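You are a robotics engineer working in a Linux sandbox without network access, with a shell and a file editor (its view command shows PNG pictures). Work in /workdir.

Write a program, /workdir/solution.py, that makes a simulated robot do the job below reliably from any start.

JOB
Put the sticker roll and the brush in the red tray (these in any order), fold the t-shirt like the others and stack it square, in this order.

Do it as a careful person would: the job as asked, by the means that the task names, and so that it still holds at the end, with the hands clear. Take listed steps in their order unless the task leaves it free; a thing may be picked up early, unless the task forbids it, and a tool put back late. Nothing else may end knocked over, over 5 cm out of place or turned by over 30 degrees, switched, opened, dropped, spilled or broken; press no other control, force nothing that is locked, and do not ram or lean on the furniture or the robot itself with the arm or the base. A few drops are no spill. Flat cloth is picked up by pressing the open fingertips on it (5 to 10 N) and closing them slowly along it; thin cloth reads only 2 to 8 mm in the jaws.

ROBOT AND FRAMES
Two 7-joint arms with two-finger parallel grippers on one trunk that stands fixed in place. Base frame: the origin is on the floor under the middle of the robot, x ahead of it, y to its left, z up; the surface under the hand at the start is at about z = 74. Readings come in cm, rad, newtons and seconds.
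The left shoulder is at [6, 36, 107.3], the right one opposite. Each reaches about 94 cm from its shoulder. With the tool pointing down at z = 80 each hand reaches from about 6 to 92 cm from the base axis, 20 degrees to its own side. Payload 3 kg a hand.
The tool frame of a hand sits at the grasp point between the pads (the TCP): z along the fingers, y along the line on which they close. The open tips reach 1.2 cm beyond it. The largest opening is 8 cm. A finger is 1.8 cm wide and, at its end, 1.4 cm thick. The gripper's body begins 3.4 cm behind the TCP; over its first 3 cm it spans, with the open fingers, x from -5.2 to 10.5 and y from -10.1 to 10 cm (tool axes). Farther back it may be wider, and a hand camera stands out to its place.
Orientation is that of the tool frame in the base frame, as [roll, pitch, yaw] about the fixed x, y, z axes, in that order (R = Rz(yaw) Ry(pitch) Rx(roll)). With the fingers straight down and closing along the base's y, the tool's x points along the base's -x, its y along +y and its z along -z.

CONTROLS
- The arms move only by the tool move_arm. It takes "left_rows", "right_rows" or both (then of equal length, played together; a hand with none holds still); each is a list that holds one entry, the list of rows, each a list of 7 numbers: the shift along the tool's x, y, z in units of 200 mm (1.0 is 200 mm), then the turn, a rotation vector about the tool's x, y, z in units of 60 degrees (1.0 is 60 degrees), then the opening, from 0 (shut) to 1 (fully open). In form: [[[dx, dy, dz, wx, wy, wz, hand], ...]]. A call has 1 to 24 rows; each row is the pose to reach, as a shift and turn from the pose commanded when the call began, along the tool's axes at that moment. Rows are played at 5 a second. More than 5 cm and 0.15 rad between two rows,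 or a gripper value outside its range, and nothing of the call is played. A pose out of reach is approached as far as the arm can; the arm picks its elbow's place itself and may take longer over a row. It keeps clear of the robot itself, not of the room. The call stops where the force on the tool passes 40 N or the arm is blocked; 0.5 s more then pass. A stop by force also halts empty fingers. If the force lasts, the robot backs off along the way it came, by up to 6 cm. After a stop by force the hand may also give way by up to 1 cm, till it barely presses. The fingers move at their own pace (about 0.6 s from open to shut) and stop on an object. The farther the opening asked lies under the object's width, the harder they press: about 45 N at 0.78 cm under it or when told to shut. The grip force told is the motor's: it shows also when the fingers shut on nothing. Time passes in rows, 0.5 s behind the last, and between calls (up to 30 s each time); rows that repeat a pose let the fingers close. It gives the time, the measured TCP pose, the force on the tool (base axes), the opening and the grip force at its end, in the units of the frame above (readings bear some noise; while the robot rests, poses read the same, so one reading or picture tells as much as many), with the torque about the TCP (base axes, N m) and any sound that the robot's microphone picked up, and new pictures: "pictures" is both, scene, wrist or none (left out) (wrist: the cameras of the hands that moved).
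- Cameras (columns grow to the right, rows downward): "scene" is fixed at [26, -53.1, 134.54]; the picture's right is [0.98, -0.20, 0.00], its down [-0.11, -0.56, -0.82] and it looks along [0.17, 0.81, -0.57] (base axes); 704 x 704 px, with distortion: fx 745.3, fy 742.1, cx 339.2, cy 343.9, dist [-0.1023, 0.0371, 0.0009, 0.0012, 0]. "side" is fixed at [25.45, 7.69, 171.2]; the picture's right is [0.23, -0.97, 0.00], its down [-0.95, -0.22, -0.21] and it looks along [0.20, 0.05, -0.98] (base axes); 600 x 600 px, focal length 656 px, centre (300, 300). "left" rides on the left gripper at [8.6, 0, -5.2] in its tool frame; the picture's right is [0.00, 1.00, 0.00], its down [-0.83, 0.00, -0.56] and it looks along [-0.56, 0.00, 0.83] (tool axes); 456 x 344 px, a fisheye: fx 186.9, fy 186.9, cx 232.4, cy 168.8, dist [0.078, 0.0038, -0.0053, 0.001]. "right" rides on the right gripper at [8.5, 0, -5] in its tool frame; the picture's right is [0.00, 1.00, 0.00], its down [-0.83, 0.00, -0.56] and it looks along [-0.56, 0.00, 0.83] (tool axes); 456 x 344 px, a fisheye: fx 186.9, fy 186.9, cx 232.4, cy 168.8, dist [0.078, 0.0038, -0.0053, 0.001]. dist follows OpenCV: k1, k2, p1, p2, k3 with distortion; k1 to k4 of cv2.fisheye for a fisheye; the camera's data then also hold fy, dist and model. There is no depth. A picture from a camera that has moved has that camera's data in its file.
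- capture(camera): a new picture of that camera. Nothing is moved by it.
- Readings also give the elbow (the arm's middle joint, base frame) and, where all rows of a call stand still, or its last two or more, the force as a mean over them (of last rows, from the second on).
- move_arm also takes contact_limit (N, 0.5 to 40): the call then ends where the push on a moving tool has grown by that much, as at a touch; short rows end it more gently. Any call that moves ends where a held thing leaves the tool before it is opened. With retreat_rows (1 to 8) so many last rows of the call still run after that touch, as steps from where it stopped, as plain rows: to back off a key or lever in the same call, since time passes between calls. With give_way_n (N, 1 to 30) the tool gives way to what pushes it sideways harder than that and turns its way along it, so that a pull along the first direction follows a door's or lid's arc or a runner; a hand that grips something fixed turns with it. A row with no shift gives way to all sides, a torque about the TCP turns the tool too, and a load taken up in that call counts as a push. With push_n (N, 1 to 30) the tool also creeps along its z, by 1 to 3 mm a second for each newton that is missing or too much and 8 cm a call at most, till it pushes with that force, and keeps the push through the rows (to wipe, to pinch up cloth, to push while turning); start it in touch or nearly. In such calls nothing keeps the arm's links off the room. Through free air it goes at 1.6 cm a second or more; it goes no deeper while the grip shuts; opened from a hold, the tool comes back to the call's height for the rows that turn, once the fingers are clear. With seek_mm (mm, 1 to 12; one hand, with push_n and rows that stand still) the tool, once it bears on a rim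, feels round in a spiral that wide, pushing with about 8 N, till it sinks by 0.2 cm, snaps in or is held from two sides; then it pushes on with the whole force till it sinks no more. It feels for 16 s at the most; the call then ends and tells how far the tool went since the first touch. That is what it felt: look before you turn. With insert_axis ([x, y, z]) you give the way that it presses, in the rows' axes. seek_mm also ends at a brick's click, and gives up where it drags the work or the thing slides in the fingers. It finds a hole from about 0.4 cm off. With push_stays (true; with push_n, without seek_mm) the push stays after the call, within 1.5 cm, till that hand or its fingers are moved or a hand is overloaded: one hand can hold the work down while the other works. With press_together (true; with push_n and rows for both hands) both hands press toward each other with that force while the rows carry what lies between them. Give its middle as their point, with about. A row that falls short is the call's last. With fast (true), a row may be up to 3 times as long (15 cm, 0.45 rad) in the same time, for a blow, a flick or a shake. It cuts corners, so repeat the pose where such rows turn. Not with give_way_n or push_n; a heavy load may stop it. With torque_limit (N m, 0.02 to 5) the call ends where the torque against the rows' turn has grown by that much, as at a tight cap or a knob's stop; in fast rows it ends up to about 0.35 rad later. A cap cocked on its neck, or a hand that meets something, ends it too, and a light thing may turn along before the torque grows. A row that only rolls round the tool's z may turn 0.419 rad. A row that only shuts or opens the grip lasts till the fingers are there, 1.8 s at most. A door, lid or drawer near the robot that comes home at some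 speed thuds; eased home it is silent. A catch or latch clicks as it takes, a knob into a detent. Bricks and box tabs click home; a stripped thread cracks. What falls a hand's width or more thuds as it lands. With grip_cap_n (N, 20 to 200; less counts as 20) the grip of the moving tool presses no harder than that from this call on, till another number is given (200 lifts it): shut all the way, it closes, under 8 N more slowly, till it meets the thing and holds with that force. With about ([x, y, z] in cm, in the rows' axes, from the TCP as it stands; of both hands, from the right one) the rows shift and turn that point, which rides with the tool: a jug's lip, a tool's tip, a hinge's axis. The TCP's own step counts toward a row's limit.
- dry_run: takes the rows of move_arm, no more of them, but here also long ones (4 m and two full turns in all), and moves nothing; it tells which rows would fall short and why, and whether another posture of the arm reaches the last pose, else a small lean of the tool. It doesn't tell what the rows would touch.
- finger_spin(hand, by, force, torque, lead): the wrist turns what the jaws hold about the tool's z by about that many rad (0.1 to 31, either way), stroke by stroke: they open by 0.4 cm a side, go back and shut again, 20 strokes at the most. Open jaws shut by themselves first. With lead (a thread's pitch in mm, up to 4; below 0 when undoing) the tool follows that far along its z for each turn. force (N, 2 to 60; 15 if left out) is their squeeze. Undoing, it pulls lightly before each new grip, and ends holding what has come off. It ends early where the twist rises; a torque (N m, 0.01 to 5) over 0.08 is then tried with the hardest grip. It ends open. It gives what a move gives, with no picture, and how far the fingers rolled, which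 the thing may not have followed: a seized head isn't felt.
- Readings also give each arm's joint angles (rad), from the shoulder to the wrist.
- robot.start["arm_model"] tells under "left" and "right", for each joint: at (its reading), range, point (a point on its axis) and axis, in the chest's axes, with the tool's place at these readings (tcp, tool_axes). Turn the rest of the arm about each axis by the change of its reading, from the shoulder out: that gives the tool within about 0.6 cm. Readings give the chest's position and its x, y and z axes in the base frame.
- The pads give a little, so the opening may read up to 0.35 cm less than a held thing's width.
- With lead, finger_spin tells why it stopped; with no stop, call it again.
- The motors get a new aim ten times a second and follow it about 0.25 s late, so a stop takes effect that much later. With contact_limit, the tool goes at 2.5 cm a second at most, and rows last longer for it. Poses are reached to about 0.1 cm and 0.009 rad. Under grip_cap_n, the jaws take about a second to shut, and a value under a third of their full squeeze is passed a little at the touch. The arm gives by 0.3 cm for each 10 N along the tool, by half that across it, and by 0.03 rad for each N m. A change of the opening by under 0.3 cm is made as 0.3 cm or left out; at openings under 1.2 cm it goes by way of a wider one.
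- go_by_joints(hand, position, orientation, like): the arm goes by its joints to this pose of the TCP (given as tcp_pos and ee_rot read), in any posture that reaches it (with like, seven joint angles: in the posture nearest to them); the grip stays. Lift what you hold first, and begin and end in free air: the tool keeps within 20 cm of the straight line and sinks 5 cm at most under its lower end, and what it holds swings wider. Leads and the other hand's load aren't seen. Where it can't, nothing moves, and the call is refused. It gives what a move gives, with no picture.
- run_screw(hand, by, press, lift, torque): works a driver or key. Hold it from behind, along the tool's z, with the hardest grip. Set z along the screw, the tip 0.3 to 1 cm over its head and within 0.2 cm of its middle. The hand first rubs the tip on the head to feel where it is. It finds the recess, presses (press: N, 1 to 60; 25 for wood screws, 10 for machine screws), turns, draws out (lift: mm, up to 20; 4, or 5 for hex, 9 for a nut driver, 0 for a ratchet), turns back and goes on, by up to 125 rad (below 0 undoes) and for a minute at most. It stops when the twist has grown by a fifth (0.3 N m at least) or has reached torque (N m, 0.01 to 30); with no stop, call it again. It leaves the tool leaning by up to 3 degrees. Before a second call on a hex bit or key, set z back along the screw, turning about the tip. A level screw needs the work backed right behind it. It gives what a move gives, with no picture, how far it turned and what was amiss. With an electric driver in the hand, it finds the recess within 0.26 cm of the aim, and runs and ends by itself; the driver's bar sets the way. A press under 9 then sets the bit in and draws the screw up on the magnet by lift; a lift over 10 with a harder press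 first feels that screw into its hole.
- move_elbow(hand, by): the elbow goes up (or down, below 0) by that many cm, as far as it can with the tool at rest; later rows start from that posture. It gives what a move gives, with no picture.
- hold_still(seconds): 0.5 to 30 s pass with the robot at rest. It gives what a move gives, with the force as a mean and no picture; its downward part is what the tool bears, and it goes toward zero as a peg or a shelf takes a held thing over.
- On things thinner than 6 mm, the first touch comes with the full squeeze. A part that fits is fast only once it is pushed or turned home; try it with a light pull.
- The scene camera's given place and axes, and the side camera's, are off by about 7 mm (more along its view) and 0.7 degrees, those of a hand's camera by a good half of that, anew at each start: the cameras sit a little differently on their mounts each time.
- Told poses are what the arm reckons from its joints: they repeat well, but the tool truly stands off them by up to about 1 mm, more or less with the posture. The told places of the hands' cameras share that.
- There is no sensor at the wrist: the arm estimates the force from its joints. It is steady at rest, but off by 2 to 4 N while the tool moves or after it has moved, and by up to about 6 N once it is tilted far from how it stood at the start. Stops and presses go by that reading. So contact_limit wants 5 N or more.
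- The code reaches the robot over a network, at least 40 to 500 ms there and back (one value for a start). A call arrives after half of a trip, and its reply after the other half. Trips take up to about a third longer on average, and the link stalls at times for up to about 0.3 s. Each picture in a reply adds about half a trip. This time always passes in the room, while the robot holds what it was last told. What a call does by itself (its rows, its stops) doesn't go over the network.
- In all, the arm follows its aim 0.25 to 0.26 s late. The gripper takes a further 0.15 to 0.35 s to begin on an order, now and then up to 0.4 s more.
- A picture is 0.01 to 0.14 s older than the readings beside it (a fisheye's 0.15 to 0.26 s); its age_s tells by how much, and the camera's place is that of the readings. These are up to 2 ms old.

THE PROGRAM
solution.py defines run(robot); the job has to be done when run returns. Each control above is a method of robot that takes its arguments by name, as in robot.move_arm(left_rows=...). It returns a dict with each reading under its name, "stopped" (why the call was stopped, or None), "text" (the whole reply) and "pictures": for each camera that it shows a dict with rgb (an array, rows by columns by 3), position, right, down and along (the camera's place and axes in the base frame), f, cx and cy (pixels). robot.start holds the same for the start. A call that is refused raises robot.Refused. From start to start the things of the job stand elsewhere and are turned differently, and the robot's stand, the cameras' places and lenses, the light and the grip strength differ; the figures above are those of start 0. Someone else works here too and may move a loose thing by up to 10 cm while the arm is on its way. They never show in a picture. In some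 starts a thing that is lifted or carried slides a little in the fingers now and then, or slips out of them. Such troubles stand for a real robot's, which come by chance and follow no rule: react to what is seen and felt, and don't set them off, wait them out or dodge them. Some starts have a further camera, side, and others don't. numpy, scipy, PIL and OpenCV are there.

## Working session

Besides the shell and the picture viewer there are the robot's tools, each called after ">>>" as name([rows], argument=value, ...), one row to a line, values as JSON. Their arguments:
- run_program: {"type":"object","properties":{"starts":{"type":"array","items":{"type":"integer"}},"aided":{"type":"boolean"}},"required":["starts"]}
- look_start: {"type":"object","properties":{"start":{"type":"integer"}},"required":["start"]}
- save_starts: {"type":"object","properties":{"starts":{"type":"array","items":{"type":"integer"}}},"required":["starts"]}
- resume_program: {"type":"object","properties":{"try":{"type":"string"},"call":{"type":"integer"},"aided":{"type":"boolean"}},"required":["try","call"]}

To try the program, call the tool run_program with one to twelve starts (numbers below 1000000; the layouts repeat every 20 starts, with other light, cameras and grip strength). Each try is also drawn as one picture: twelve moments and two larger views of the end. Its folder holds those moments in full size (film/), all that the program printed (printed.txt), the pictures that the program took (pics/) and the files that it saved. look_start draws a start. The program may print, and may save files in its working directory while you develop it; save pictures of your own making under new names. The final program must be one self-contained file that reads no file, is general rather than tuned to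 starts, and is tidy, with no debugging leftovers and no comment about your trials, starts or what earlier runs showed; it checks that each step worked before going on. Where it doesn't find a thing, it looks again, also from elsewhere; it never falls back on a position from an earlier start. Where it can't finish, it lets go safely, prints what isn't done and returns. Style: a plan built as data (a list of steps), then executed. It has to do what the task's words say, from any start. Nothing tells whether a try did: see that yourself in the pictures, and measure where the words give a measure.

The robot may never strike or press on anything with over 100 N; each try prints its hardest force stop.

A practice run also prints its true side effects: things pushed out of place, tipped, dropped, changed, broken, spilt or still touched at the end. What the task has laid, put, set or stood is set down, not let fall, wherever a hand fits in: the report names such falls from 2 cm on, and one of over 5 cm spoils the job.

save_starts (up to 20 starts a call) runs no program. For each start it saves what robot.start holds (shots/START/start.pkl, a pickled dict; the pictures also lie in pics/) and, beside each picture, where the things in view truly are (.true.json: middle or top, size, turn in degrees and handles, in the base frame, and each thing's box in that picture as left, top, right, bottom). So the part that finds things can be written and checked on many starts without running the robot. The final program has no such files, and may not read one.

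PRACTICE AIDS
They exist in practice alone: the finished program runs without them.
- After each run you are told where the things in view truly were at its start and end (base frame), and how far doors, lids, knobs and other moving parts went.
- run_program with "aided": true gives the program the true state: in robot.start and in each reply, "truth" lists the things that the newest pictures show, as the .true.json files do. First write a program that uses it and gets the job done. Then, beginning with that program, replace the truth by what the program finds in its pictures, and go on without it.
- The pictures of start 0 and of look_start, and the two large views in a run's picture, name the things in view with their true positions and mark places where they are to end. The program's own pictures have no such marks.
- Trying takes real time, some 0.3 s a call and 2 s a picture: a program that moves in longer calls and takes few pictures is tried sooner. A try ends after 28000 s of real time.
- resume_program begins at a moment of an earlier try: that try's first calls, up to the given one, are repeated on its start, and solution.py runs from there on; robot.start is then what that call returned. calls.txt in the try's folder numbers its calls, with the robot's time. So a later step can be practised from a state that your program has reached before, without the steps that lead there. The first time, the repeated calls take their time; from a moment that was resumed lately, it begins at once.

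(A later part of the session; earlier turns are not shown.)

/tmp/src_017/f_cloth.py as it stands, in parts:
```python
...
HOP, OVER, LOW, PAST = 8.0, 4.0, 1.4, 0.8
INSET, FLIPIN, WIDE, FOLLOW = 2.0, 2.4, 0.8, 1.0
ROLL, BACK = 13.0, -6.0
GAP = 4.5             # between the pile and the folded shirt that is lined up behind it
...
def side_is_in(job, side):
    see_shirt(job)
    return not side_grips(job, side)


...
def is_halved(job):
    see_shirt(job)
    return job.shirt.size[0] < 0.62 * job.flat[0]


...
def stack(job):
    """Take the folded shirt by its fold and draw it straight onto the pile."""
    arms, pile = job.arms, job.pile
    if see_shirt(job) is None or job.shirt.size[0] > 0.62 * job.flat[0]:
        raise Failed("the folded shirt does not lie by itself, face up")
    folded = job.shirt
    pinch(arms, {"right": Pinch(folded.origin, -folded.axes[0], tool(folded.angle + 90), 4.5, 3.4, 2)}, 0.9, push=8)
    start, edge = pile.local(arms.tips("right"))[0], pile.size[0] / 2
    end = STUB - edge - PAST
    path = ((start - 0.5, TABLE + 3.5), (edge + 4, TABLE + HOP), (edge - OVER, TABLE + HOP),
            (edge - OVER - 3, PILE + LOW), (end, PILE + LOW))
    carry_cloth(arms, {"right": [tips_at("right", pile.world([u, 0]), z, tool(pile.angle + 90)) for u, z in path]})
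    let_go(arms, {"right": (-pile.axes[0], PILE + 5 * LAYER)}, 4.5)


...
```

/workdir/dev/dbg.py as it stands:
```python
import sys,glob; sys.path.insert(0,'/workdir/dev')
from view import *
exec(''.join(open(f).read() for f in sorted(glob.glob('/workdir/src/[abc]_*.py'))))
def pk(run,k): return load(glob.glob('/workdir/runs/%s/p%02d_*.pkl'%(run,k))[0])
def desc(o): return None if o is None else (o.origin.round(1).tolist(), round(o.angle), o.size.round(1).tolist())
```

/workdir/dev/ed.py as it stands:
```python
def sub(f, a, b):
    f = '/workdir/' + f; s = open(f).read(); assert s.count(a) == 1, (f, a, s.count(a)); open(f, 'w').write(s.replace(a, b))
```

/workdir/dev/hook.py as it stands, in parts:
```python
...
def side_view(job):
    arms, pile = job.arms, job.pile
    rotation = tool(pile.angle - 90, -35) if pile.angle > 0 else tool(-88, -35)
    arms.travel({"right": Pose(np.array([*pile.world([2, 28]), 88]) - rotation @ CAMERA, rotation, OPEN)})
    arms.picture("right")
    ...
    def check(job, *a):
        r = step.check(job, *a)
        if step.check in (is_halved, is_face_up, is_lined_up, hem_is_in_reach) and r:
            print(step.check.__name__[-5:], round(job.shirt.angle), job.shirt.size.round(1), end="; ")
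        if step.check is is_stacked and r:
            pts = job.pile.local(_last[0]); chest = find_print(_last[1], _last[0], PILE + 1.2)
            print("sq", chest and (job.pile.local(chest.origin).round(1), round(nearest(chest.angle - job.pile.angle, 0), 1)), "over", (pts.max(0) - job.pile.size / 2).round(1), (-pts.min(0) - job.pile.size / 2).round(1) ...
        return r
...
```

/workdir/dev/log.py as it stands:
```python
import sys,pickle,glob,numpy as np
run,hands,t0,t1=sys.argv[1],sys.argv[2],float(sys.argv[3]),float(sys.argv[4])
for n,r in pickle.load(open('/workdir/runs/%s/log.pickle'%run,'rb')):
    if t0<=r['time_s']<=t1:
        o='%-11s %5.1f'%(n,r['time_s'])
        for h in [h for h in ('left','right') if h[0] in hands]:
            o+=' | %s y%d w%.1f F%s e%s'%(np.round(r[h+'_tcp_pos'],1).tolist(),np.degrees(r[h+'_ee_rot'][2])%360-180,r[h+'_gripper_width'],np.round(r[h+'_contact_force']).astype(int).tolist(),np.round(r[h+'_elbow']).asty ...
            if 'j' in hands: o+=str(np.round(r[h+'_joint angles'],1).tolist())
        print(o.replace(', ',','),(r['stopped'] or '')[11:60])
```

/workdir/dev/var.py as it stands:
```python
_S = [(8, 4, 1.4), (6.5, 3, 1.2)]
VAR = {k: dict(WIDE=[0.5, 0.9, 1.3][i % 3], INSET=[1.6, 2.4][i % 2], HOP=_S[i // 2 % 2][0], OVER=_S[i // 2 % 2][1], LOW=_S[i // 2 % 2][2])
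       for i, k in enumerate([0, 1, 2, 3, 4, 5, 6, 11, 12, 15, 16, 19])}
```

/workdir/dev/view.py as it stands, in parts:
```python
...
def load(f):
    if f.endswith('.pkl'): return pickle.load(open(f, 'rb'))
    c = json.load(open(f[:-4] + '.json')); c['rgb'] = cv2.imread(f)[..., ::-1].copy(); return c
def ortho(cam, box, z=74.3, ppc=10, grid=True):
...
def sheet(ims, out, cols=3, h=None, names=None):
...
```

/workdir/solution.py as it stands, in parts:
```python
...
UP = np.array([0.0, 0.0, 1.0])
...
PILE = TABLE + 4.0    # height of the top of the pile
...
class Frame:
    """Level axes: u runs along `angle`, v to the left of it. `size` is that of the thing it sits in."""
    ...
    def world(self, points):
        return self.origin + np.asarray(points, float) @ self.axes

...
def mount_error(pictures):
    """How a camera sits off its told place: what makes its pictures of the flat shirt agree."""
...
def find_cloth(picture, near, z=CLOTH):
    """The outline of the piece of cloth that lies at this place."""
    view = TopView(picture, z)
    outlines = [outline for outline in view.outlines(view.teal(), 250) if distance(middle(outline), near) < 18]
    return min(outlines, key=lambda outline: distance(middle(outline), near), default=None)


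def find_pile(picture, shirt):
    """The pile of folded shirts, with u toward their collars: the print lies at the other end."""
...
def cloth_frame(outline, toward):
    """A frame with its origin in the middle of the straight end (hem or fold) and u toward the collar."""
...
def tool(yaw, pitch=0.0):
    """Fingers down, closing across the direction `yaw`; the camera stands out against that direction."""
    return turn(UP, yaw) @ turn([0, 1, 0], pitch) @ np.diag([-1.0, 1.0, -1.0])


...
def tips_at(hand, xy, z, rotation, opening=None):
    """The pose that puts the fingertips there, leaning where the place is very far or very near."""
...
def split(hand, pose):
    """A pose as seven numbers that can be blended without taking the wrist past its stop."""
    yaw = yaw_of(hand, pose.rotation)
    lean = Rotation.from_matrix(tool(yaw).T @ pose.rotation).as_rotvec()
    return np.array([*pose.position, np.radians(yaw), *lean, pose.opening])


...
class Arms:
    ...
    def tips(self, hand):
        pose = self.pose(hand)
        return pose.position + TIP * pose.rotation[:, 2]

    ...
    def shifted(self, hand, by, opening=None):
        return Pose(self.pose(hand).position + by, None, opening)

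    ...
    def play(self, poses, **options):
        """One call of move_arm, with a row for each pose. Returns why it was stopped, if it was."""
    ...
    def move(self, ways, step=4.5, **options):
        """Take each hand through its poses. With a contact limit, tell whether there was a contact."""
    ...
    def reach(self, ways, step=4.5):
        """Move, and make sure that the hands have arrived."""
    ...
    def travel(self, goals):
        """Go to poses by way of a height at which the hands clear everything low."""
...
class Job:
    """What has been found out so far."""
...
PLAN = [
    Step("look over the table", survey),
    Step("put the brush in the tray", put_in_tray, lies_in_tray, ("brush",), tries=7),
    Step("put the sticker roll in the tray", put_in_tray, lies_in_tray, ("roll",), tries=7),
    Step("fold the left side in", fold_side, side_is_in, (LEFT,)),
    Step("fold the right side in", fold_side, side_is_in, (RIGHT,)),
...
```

View /workdir/v/a.jpg

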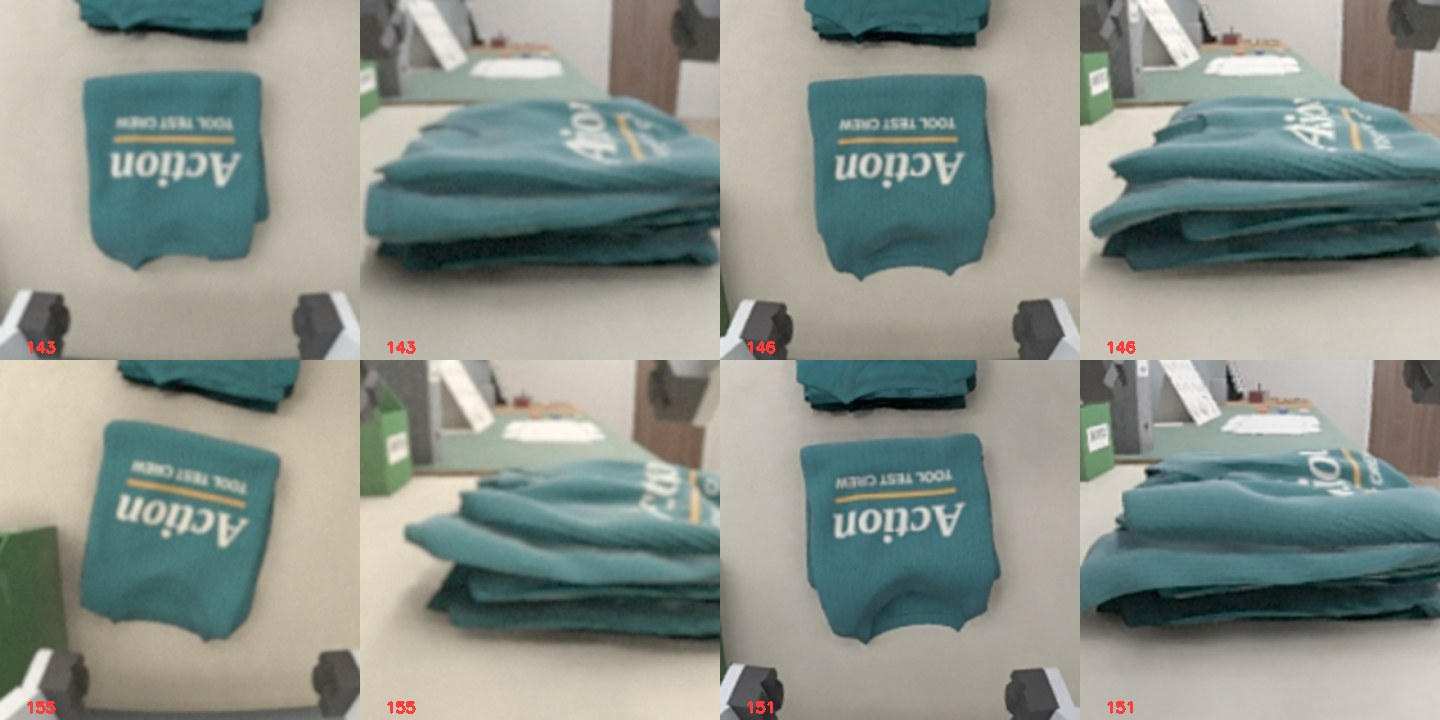

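```bash
cd /workdir; cat > dev/mkres.py <<'E'
# mkres.py tag run... : states just before the picture with that tag; writes dev/states.py
exec(open('/workdir/dev/dbg.py').read())
tag=sys.argv[1]; out={}
for run in sys.argv[2:]:
    d='/workdir/runs/'+run+'/'
    mount={h:mount_error([pk(run,k) for k in ks]).round(3).tolist() for h,ks in (('left',(1,3,5)),('right',(2,4,6)))}
    name,_,nth=tag.partition('#')
    k=sorted(int(os.path.basename(f)[1:].split('_')[0]) for f in glob.glob(d+'p*[0-9]_'+name+'.pkl'))[int(nth or -1)]
    caps=[l.split() for l in open(d+'calls.txt') if 'capture' in l]
    call,t=int(caps[k-1][0]),float(caps[k-1][1])
    c=pk(run,k); pile=None
    if name in('stack','is_lined_up'):
        pc=load(sorted(glob.glob(d+'p*_see_pile.pkl'))[-1]); pile=find_pile(pc,(70,-10))
        o=find_cloth(c,pile.world([29,0]),75); sh=cloth_frame(o,pile.angle)
    else:
        o=find_cloth(c,np.array(c['position'][:2])); sh=cloth_frame(o,0)
    f=lambda x: x and (x.origin.round(2).tolist(),round(x.angle,1),x.size.round(2).tolist())
    out[t]=(run,mount,f(pile),f(sh)); print(run,call,t,f(pile),f(sh))
open('/workdir/dev/states.py','w').write('STATES = %r\n'%out)
E
cat > dev/resume.py <<'E'

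def run(robot):
    job = Job(robot)
    name, mount, pile, shirt = STATES[min(STATES, key=lambda t: abs(t - robot.start["time_s"]))]
    job.arms.mount = {h: np.array(m) for h, m in mount.items()}
    job.flat, job.pile, job.shirt = np.array([50.3, 36.4]), pile and Frame(*pile), Frame(*shirt)
    job.front = 20
    trial(job, int(name.split("start")[1]))
E
python3 dev/mkres.py stack 017_start146 017_start155 017_start151 017_start143
python3 - <<'E'
import sys; sys.path.insert(0,'/workdir/dev')
from ed import sub
sub('/workdir/src/f_cloth.py','4.5, 3.4, 2)}, 0.9, push=8)','*GRIP)}, 0.9, push=8)')
sub('/workdir/src/f_cloth.py','ROLL, BACK =','GRIP = 4.5, 3.4, 5\nROLL, BACK =')
E
cat > dev/trial.py <<'E'

def spread(job, u, v, side, by, push):
    arms, pile = job.arms, job.pile
    def pose(z, opening, shift=0):
        return tips_at("right", pile.world([u, v + side * shift]), z, tool(pile.angle), opening)
    arms.travel({"right": pose(PILE + 6, 8 - by)})
    arms.reach({"right": pose(PILE + 1.9, 8 - by)}, step=1.0)
    arms.play({"right": [arms.pose("right")] * 6}, push_n=push)
    z = arms.tips("right")[2]
    arms.play({"right": [pose(z, 8 - by + k, k / 2) for k in np.linspace(0, by, 8)] + [pose(z, 8, by / 2)] * 2}, push_n=push)
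    arms.move({"right": arms.shifted("right", 5 * UP)})

def trial(job, start):
    stack(job); PLAN[-4].check(job); side_view(job)
    spread(job, -4, -4.0, -1, 2.0, 4)
    PLAN[-4].check(job); side_view(job)
E
echo 'VAR = {}' > dev/var.py; ./build.sh dev/sigs.py dev/var.py dev/hook.py dev/states.py dev/resume.py dev/trial.py; python3 -c "
import solution as s; print([p.name for p in s.PLAN[-4:]])"
```

```text
017_start146 130 260.3 ([44.01, -44.4], 1.0, [23.18, 20.81]) ([60.03, -44.42], 3.2, [24.18, 20.64])
017_start155 127 252.2 ([40.19, -60.05], -8.4, [23.22, 20.89]) ([56.34, -62.06], -11.5, [24.11, 20.79])
017_start151 135 284.2 ([37.17, -53.02], 5.4, [23.13, 20.81]) ([53.08, -51.66], 6.1, [23.7, 21.41])
017_start143 121 237.9 ([46.32, -50.6], 0.0, [23.33, 20.67]) ([62.42, -50.69], 3.0, [23.66, 20.74])
['draw it onto the pile', 'have it lie square', 'side view', 'clear the hands']Traceback (most recent call last):
  File "<stdin>", line 3, in <module>
  File "/workdir/dev/ed.py", line 2, in sub
    f = '/workdir/' + f; s = open(f).read(); assert s.count(a) == 1, (f, a, s.count(a)); open(f, 'w').write(s.replace(a, b))
                             ~~~~^^^
FileNotFoundError: [Errno 2] No such file or directory: '/workdir//workdir/src/f_cloth.py'
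```

```bash
cd /workdir; python3 - <<'E'
import sys; sys.path.insert(0,'/workdir/dev')
from ed import sub
sub('src/f_cloth.py','4.5, 3.4, 2)}, 0.9, push=8)','*GRIP)}, 0.9, push=8)')
sub('src/f_cloth.py','ROLL, BACK =','GRIP = 4.5, 3.4, 5\nROLL, BACK =')
E
cat > rb.sh <<'E'
cd /workdir; ./build.sh dev/sigs.py dev/var.py dev/hook.py dev/states.py dev/resume.py dev/trial.py; python3 -c "import solution"
E
mv rb.sh dev/; bash dev/rb.sh
```

```text
(no output)
```

>>> resume_program(try="017_start146", call=130)

```text
start 146: the program ran to its end; ended at 314 s after 25 calls; force stops 0; side effects: none; picture: runs/018_start146/film.png
truly, at the start (base frame, cm): sticker roll middle [53.6, 15.4, 75.5], turned 80.0 degrees; red tray top [38.0, 28.0, 74.4], turned 90.0 degrees; brush middle [62.7, 35.1, 75.2], turned -139.0 degrees; teal t-shirt middle [55.9, -8.0, 74.2], its own corners (two of the hem, then the upper outer ends) [[29.9, -26.2, 74.2], [29.9, 10.2, 74.3], [68.6, 19.5, 74.3], [68.6, -35.4, 74.3]], the middle of its top edge [78.3, -8.0, 74.2], 100% lying open; red tray middle [38.0, 28.0, 75.5], turned -90.0 degrees; box lid middle [86.0, 44.0, 84.2], turned -86.0 degrees; shoe box middle [86.0, 44.0, 79.8], turned -86.0 degrees; folded teal t-shirt middle [44.1, -44.3, 77.1], turned -89.0 degrees
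truly, at the end (base frame, cm): sticker roll middle [38.2, 31.7, 75.9], turned 59.0 degrees; red tray top [38.0, 28.0, 74.4], turned 90.0 degrees; brush middle [37.9, 25.1, 75.6], turned -180.0 degrees; teal t-shirt middle [43.5, -44.9, 79.2], its own corners (two of the hem, then the upper outer ends) [[55.5, -40.7, 79.0], [55.9, -49.2, 78.9], [46.0, -38.4, 79.5], [45.5, -51.7, 79.1]], the middle of its top edge [54.9, -46.7, 78.8], 27% lying open; folded teal t-shirt middle [43.7, -44.3, 77.1], turned -89.0 degrees; folded teal t-shirt middle [44.9, -43.9, 75.0], turned -92.0 degrees; red tray middle [38.0, 28.0, 75.5], turned -90.0 degrees; box lid middle [86.0, 44.0, 84.2], turned -86.0 degrees
0.47 sq (array([-5.8, -0.4]), -6.0) over [ 1.2 -0.2] [1.2 0.2]; sq (array([-5.7, -0.7]), -3.8) over [ 1.2 -0.1] [0.8 0.4];
```

>>> resume_program(try="017_start155", call=127)

```text
start 155: the program ran to its end; ended at 307 s after 26 calls; force stops 0; side effects: none; picture: runs/019_start155/film.png
truly, at the start (base frame, cm): sticker roll middle [51.8, 13.8, 75.5], turned 76.0 degrees; red tray top [33.0, 18.0, 74.4], turned 90.0 degrees; brush middle [49.1, 23.6, 75.2], turned -79.0 degrees; teal t-shirt middle [50.9, -18.0, 74.2], its own corners (two of the hem, then the upper outer ends) [[24.9, -36.2, 74.2], [24.9, 0.2, 74.3], [63.6, 9.5, 74.3], [63.6, -45.4, 74.3]], the middle of its top edge [73.3, -18.0, 74.2], 100% lying open; box lid middle [81.0, 34.0, 84.2], turned -86.0 degrees; shoe box middle [81.0, 34.0, 79.8], turned -86.0 degrees; red tray middle [33.0, 18.0, 75.5], turned -90.0 degrees
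truly, at the end (base frame, cm): sticker roll middle [33.2, 20.6, 75.9], turned 55.0 degrees; red tray top [33.0, 18.0, 74.4], turned 90.0 degrees; brush middle [33.3, 15.1, 75.6], turned 0.0 degrees; teal t-shirt middle [39.3, -60.4, 79.2], its own corners (two of the hem, then the upper outer ends) [[53.0, -57.3, 78.1], [51.0, -66.3, 78.3], [42.1, -54.4, 79.5], [39.7, -67.7, 79.1]], the middle of its top edge [50.7, -62.2, 78.7], 27% lying open; folded teal t-shirt middle [38.0, -59.5, 77.1], turned -99.0 degrees; folded teal t-shirt middle [41.0, -60.4, 75.0], turned -101.0 degrees; red tray middle [33.0, 18.0, 75.5], turned -90.0 degrees; box lid middle [81.0, 34.0, 84.2], turned -86.0 degrees; shoe box middle [81.0, 34.0, 79.8], turned -86.0 degrees
0.35 sq (array([-6.3,  0.1]), -4.5) over [ 0.8 -0.2] [1.5 0.1]; sq (array([-6.4, -0.4]), -3.0) over [ 0.7 -0.2] [1.6 0.2];
```

>>> resume_program(try="017_start151", call=135)

```text
start 151: the program ran to its end; ended at 341 s after 25 calls; force stops 0; side effects: none; picture: runs/020_start151/film.png
truly, at the start (base frame, cm): sticker roll middle [51.6, 15.4, 75.5], turned 71.0 degrees; red tray top [33.0, 23.0, 74.4], turned 90.0 degrees; brush middle [48.0, 24.9, 75.2], turned -17.0 degrees; teal t-shirt middle [50.9, -13.0, 74.2], its own corners (two of the hem, then the upper outer ends) [[24.9, -31.2, 74.2], [24.9, 5.2, 74.3], [63.6, 14.5, 74.3], [63.6, -40.4, 74.3]], the middle of its top edge [73.3, -13.0, 74.2], 100% lying open; box lid middle [81.0, 39.0, 84.2], turned -86.0 degrees; shoe box middle [81.0, 39.0, 79.8], turned -86.0 degrees; red tray middle [33.0, 23.0, 75.5], turned -90.0 degrees
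truly, at the end (base frame, cm): sticker roll middle [33.0, 25.4, 75.9], turned 50.0 degrees; red tray top [33.0, 23.0, 74.4], turned 90.0 degrees; brush middle [33.0, 19.9, 75.6], turned 0.0 degrees; teal t-shirt middle [36.4, -53.1, 79.2], its own corners (two of the hem, then the upper outer ends) [[49.0, -45.5, 78.8], [48.4, -59.5, 80.1], [37.2, -46.3, 79.6], [37.7, -58.5, 79.2]], the middle of its top edge [47.9, -51.7, 79.2], 29% lying open; folded teal t-shirt middle [37.3, -52.9, 77.1], turned -84.0 degrees; folded teal t-shirt middle [38.5, -52.0, 75.0], turned -87.0 degrees; red tray middle [33.0, 23.0, 75.5], turned -90.0 degrees; box lid middle [81.0, 39.0, 84.2], turned -86.0 degrees; shoe box middle [81.0, 39.0, 79.8], turned -86.0 degrees
0.42 sq (array([-6.3,  0.2]), 1.4) over [1.3 0.3] [0.7 0.2]; sq (array([-6.1, -0.2]), 2.6) over [1.3 0.4] [0.8 0.1];
```

```bash
cd /workdir; python3 dev/show.py 018+019+020 1 330 check#0:17,side_view#0:raw,check#1:17,side_view#1:raw; python3 dev/log.py 019_start155 r 255 275
```

```text
travel      257.9 | [57.4,-62.2,81.1] y78 w4.5 F[0,0,0] e[24,-49,131] 
reach       259.3 | [57.4,-62.3,76.5] y78 w4.5 F[0,0,0] e[26,-51,128] 
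stack       260.9 | [57.5,-62.4,75.6] y78 w4.5 F[-2,0,6] e[27,-51,128] 
stack       264.1 | [59.7,-62.8,75.8] y78 w0.4 F[-3,1,8] e[27,-51,127] 
carry_cloth 265.0 | [59.2,-62.8,78.3] y81 w0.3 F[-1,0,0] e[26,-51,128] 
carry_cloth 268.2 | [30.0,-58.8,80.7] y81 w0.3 F[2,-1,0] e[13,-44,138] 
let_go      269.9 | [30.1,-58.7,80.7] y81 w4.5 F[0,0,0] e[13,-44,138] 
let_go      273.0 | [24.0,-58.1,89.0] y81 w4.5 F[-1,0,-1] e[7,-31,140] 
```

View /workdir/v/a.jpg

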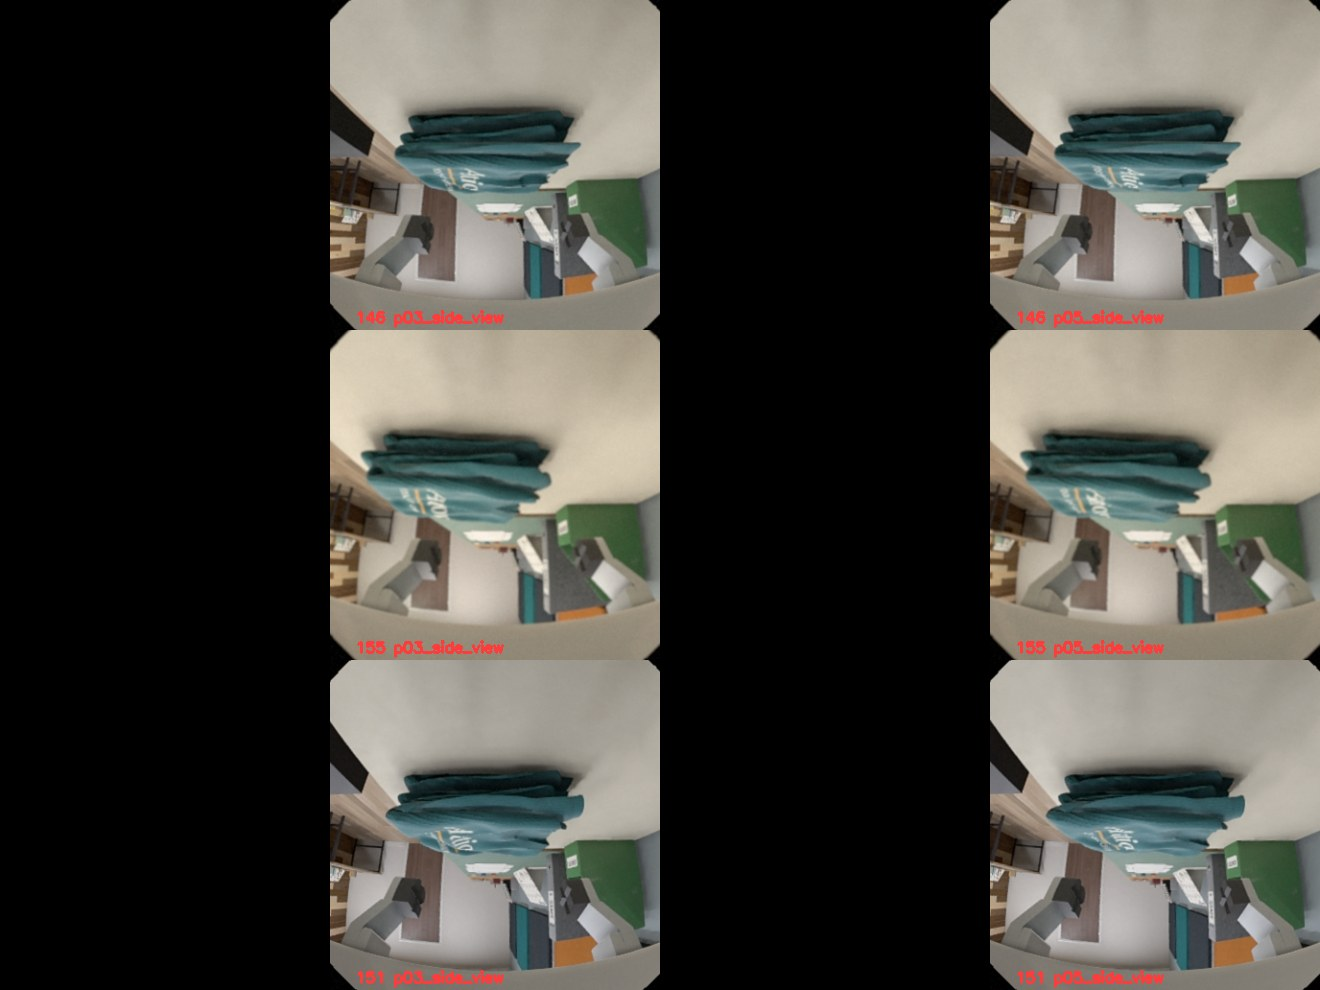

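```bash
cd /workdir; cat > dev/st.py <<'E'
# st.py spec [h]: top and side view pairs of stacking trials
exec(open('/workdir/dev/dbg.py').read())
h=int(sys.argv[2]) if len(sys.argv)>2 else 300
ims=[];names=[]
for b in sys.argv[1].split('+'):
  for r in sorted(glob.glob('/workdir/runs/'+b+'_*')):
    for f in sorted(glob.glob(r+'/p*side_view.pkl')):
        k=int(os.path.basename(f)[1:3]); c=load(glob.glob(r+'/p%02d_*.pkl'%(k-1))[0]); p=c['position']
        ims.append(ortho(c,(p[0]-15,p[0]+15,p[1]-15,p[1]+15),z=79.2,ppc=h/30,grid=False)); names.append(r[14:17]+' '+r.split('start')[1])
        c=load(f); im=np.clip(255*(c['rgb']/255.)**.6,0,255).astype('u1'); ims.append(cv2.resize(im[95:225,128:328][::-1,::-1],(h,int(h*.65)),interpolation=cv2.INTER_CUBIC)); ims[-1]=np.pad(ims[-1],((0,h-ims[-1].shape[0]),(0,0),(0,0))); names.append('')
sheet(ims,'/workdir/v/a.jpg',int(sys.argv[3]) if len(sys.argv)>3 else 4,h,names)
E
python3 dev/st.py 018+019+020
```

```text
(no output)
```

View /workdir/v/a.jpg

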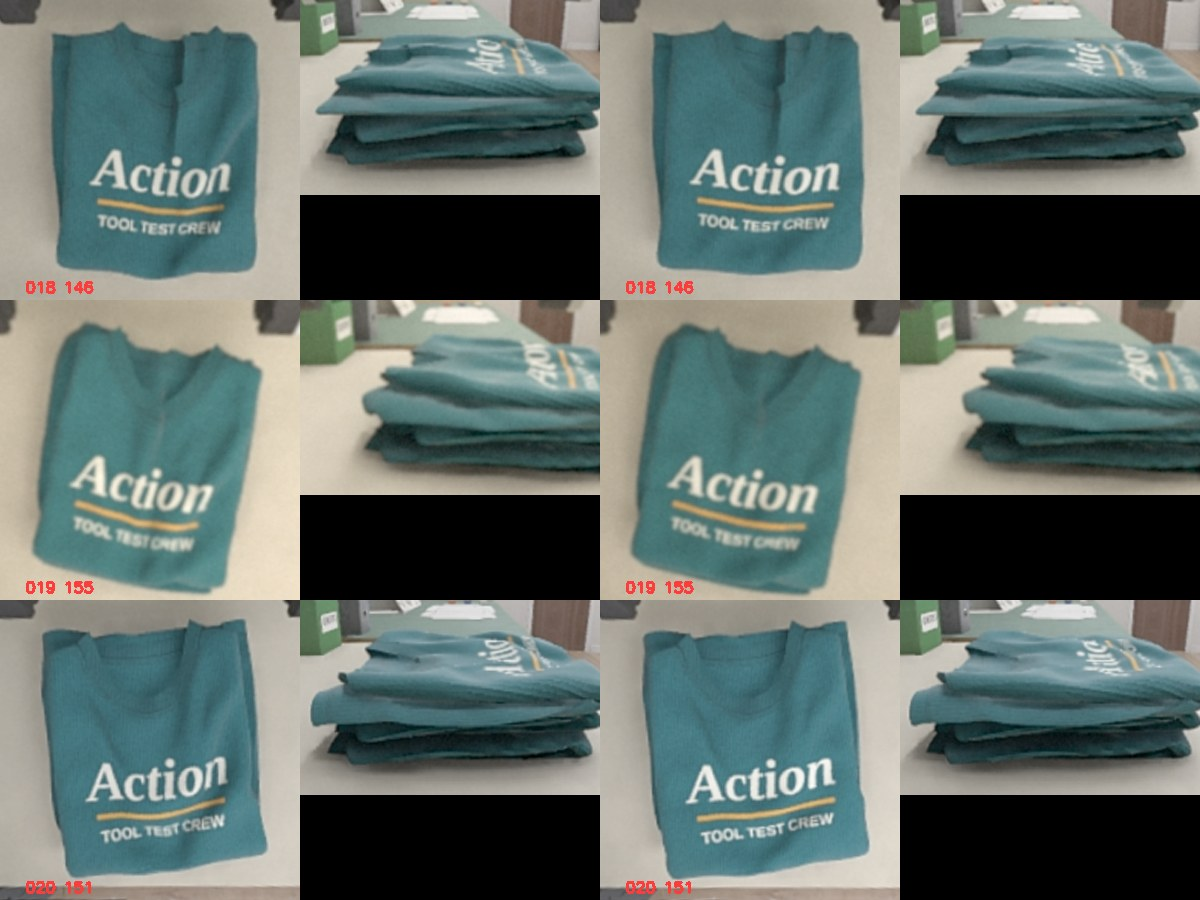

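```bash
cd /workdir; python3 - <<'E'
s=open('/workdir/dev/trial.py').read(); s=s[:s.index('def trial')]
s+='''def trial(job, start):
    globals().update(GRIP=(4.8, 3.9, 6), HOP=7.0, OVER=3.5, LOW=1.4)
    stack(job); PLAN[-4].check(job); side_view(job)
    for u, side in ((-4, -1), (7, -1), (7, 1), (-4, 1)):
        spread(job, u, 3.5 * side, side, 2.0, 4)
    PLAN[-4].check(job); side_view(job)
'''
open('/workdir/dev/trial.py','w').write(s)
E
bash dev/rb.sh
```

```text
(no output)
```

>>> resume_program(try="017_start146", call=130)

```text
start 146: the program ran to its end; ended at 341 s after 40 calls; force stops 0; side effects: none; picture: runs/021_start146/film.png
truly, at the start (base frame, cm): sticker roll middle [53.6, 15.4, 75.5], turned 80.0 degrees; red tray top [38.0, 28.0, 74.4], turned 90.0 degrees; brush middle [62.7, 35.1, 75.2], turned -139.0 degrees; teal t-shirt middle [55.9, -8.0, 74.2], its own corners (two of the hem, then the upper outer ends) [[29.9, -26.2, 74.2], [29.9, 10.2, 74.3], [68.6, 19.5, 74.3], [68.6, -35.4, 74.3]], the middle of its top edge [78.3, -8.0, 74.2], 100% lying open; red tray middle [38.0, 28.0, 75.5], turned -90.0 degrees; box lid middle [86.0, 44.0, 84.2], turned -86.0 degrees; shoe box middle [86.0, 44.0, 79.8], turned -86.0 degrees; folded teal t-shirt middle [44.1, -44.3, 77.1], turned -89.0 degrees
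truly, at the end (base frame, cm): sticker roll middle [38.2, 31.7, 75.9], turned 59.0 degrees; red tray top [38.0, 28.0, 74.4], turned 90.0 degrees; brush middle [37.9, 25.1, 75.6], turned -180.0 degrees; teal t-shirt middle [43.5, -44.8, 79.1], its own corners (two of the hem, then the upper outer ends) [[55.7, -40.2, 78.4], [56.3, -48.8, 78.3], [45.9, -38.0, 79.5], [45.7, -51.4, 79.1]], the middle of its top edge [54.7, -46.5, 78.8], 27% lying open; folded teal t-shirt middle [42.7, -44.2, 77.1], turned -90.0 degrees; folded teal t-shirt middle [44.6, -43.9, 75.0], turned -92.0 degrees; red tray middle [38.0, 28.0, 75.5], turned -90.0 degrees; box lid middle [86.0, 44.0, 84.2], turned -86.0 degrees
0.50 sq (array([-6.5,  0.5]), -14.3) over [ 0.3 -0. ] [1.3 0.6]; sq (array([-5.8,  0. ]), -5.9) over [0.7 0. ] [0.9 0.9];
```

>>> resume_program(try="017_start155", call=127)

```text
start 155: the program ran to its end; ended at 335 s after 41 calls; force stops 0; side effects: none; picture: runs/022_start155/film.png
truly, at the start (base frame, cm): sticker roll middle [51.8, 13.8, 75.5], turned 76.0 degrees; red tray top [33.0, 18.0, 74.4], turned 90.0 degrees; brush middle [49.1, 23.6, 75.2], turned -79.0 degrees; teal t-shirt middle [50.9, -18.0, 74.2], its own corners (two of the hem, then the upper outer ends) [[24.9, -36.2, 74.2], [24.9, 0.2, 74.3], [63.6, 9.5, 74.3], [63.6, -45.4, 74.3]], the middle of its top edge [73.3, -18.0, 74.2], 100% lying open; box lid middle [81.0, 34.0, 84.2], turned -86.0 degrees; shoe box middle [81.0, 34.0, 79.8], turned -86.0 degrees; red tray middle [33.0, 18.0, 75.5], turned -90.0 degrees
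truly, at the end (base frame, cm): sticker roll middle [33.2, 20.6, 75.9], turned 55.0 degrees; red tray top [33.0, 18.0, 74.4], turned 90.0 degrees; brush middle [33.3, 15.1, 75.6], turned 0.0 degrees; teal t-shirt middle [39.0, -59.8, 79.1], its own corners (two of the hem, then the upper outer ends) [[52.6, -56.4, 78.3], [51.0, -64.8, 78.5], [41.5, -53.8, 79.5], [39.6, -67.1, 79.1]], the middle of its top edge [50.7, -60.9, 79.2], 27% lying open; folded teal t-shirt middle [37.9, -59.6, 77.1], turned -99.0 degrees; folded teal t-shirt middle [40.2, -60.3, 75.0], turned -101.0 degrees; red tray middle [33.0, 18.0, 75.5], turned -90.0 degrees; box lid middle [81.0, 34.0, 84.2], turned -86.0 degrees; shoe box middle [81.0, 34.0, 79.8], turned -86.0 degrees
0.42 sq (array([-6.6,  0.2]), 1.6) over [0.3 0.8] [ 1.5 -0.3]; sq (array([-6.1,  0. ]), 1.1) over [0.4 0.7] [ 1.5 -0.1];
```

>>> resume_program(try="017_start151", call=135)

```text
start 151: the program ran to its end; ended at 371 s after 40 calls; force stops 0; side effects: none; picture: runs/023_start151/film.png
truly, at the start (base frame, cm): sticker roll middle [51.6, 15.4, 75.5], turned 71.0 degrees; red tray top [33.0, 23.0, 74.4], turned 90.0 degrees; brush middle [48.0, 24.9, 75.2], turned -17.0 degrees; teal t-shirt middle [50.9, -13.0, 74.2], its own corners (two of the hem, then the upper outer ends) [[24.9, -31.2, 74.2], [24.9, 5.2, 74.3], [63.6, 14.5, 74.3], [63.6, -40.4, 74.3]], the middle of its top edge [73.3, -13.0, 74.2], 100% lying open; box lid middle [81.0, 39.0, 84.2], turned -86.0 degrees; shoe box middle [81.0, 39.0, 79.8], turned -86.0 degrees; red tray middle [33.0, 23.0, 75.5], turned -90.0 degrees
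truly, at the end (base frame, cm): sticker roll middle [33.0, 25.4, 75.9], turned 50.0 degrees; red tray top [33.0, 23.0, 74.4], turned 90.0 degrees; brush middle [33.0, 19.9, 75.6], turned 0.0 degrees; teal t-shirt middle [36.5, -52.5, 79.1], its own corners (two of the hem, then the upper outer ends) [[48.8, -43.6, 79.1], [48.6, -58.5, 79.9], [37.3, -45.7, 79.6], [37.9, -58.2, 79.3]], the middle of its top edge [48.0, -50.6, 78.9], 29% lying open; folded teal t-shirt middle [37.1, -52.9, 77.1], turned -85.0 degrees; folded teal t-shirt middle [38.5, -52.0, 75.0], turned -87.0 degrees; red tray middle [33.0, 23.0, 75.5], turned -90.0 degrees; box lid middle [81.0, 39.0, 84.2], turned -86.0 degrees; shoe box middle [81.0, 39.0, 79.8], turned -86.0 degrees
0.45 sq (array([-6.4,  0.1]), 2.3) over [1.2 0.8] [ 0.9 -0.3]; sq (array([-5.7, -0. ]), 2.3) over [1.4 1.2] [0.6 0. ];
```

```bash
cd /workdir; python3 dev/st.py 021+022+023
```

```text
(no output)
```

View /workdir/v/a.jpg

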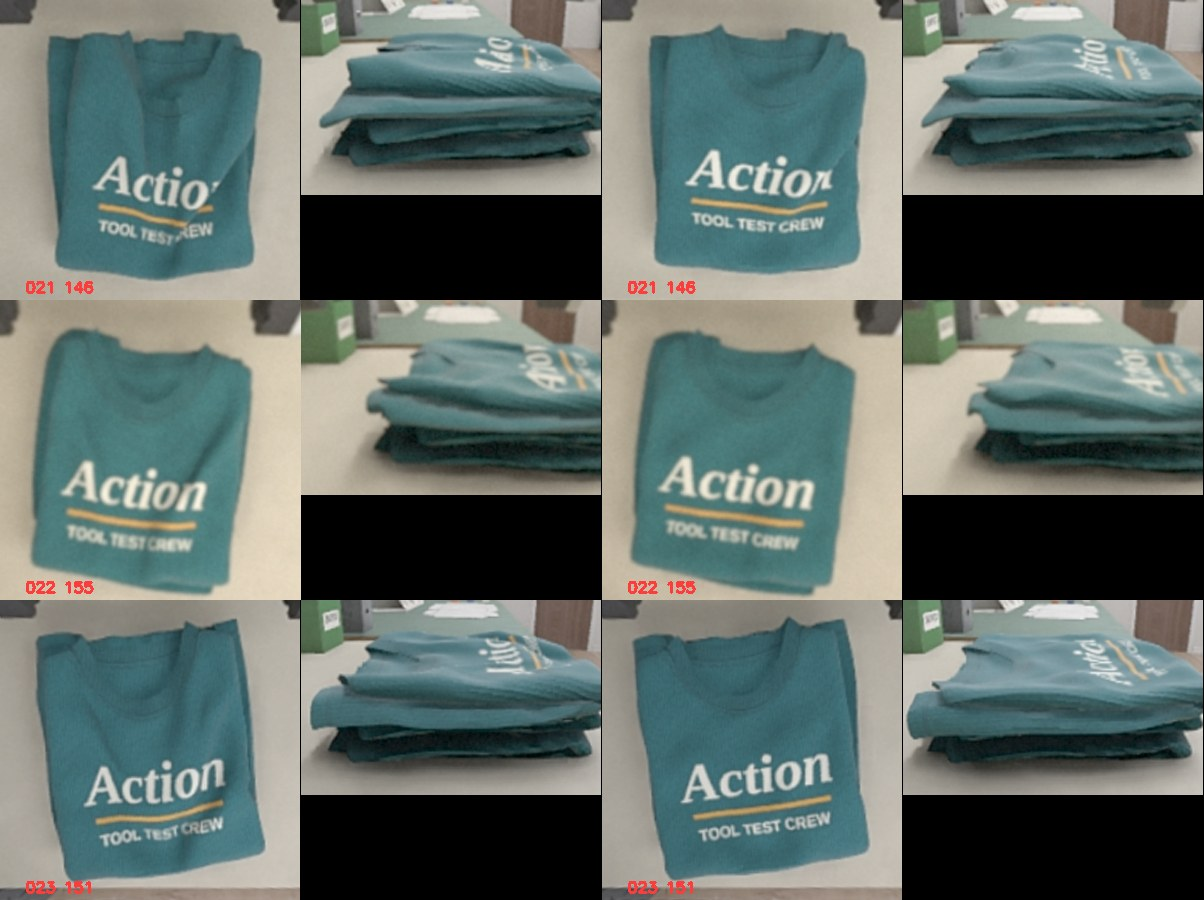

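```bash
cd /workdir; python3 - <<'E'
exec(open('/workdir/dev/dbg.py').read())
ims=[];names=[]
for r in sorted(glob.glob('/workdir/runs/017_*')):
    for f in (sorted(glob.glob(r+'/p*side_is_in.pkl'))[-2], sorted(glob.glob(r+'/p*is_halved.pkl'))[0]):
        c=load(f); o=find_cloth(c,np.array(c['position'][:2])); s=cloth_frame(o,0); x,y=s.origin
        im=ortho(c,(x-3,x+27,y-15,y+15),z=74.5,ppc=8,grid=False).astype('f4'); m=np.median(im[60:180,80:160]); im=np.clip(128*(im/m)**1.8*.9,0,255).astype('u1')
        ims.append(im); names.append(r[-3:])
sheet(ims,'/workdir/v/a.jpg',6,240,names)
E
```

```text
(no output)
```

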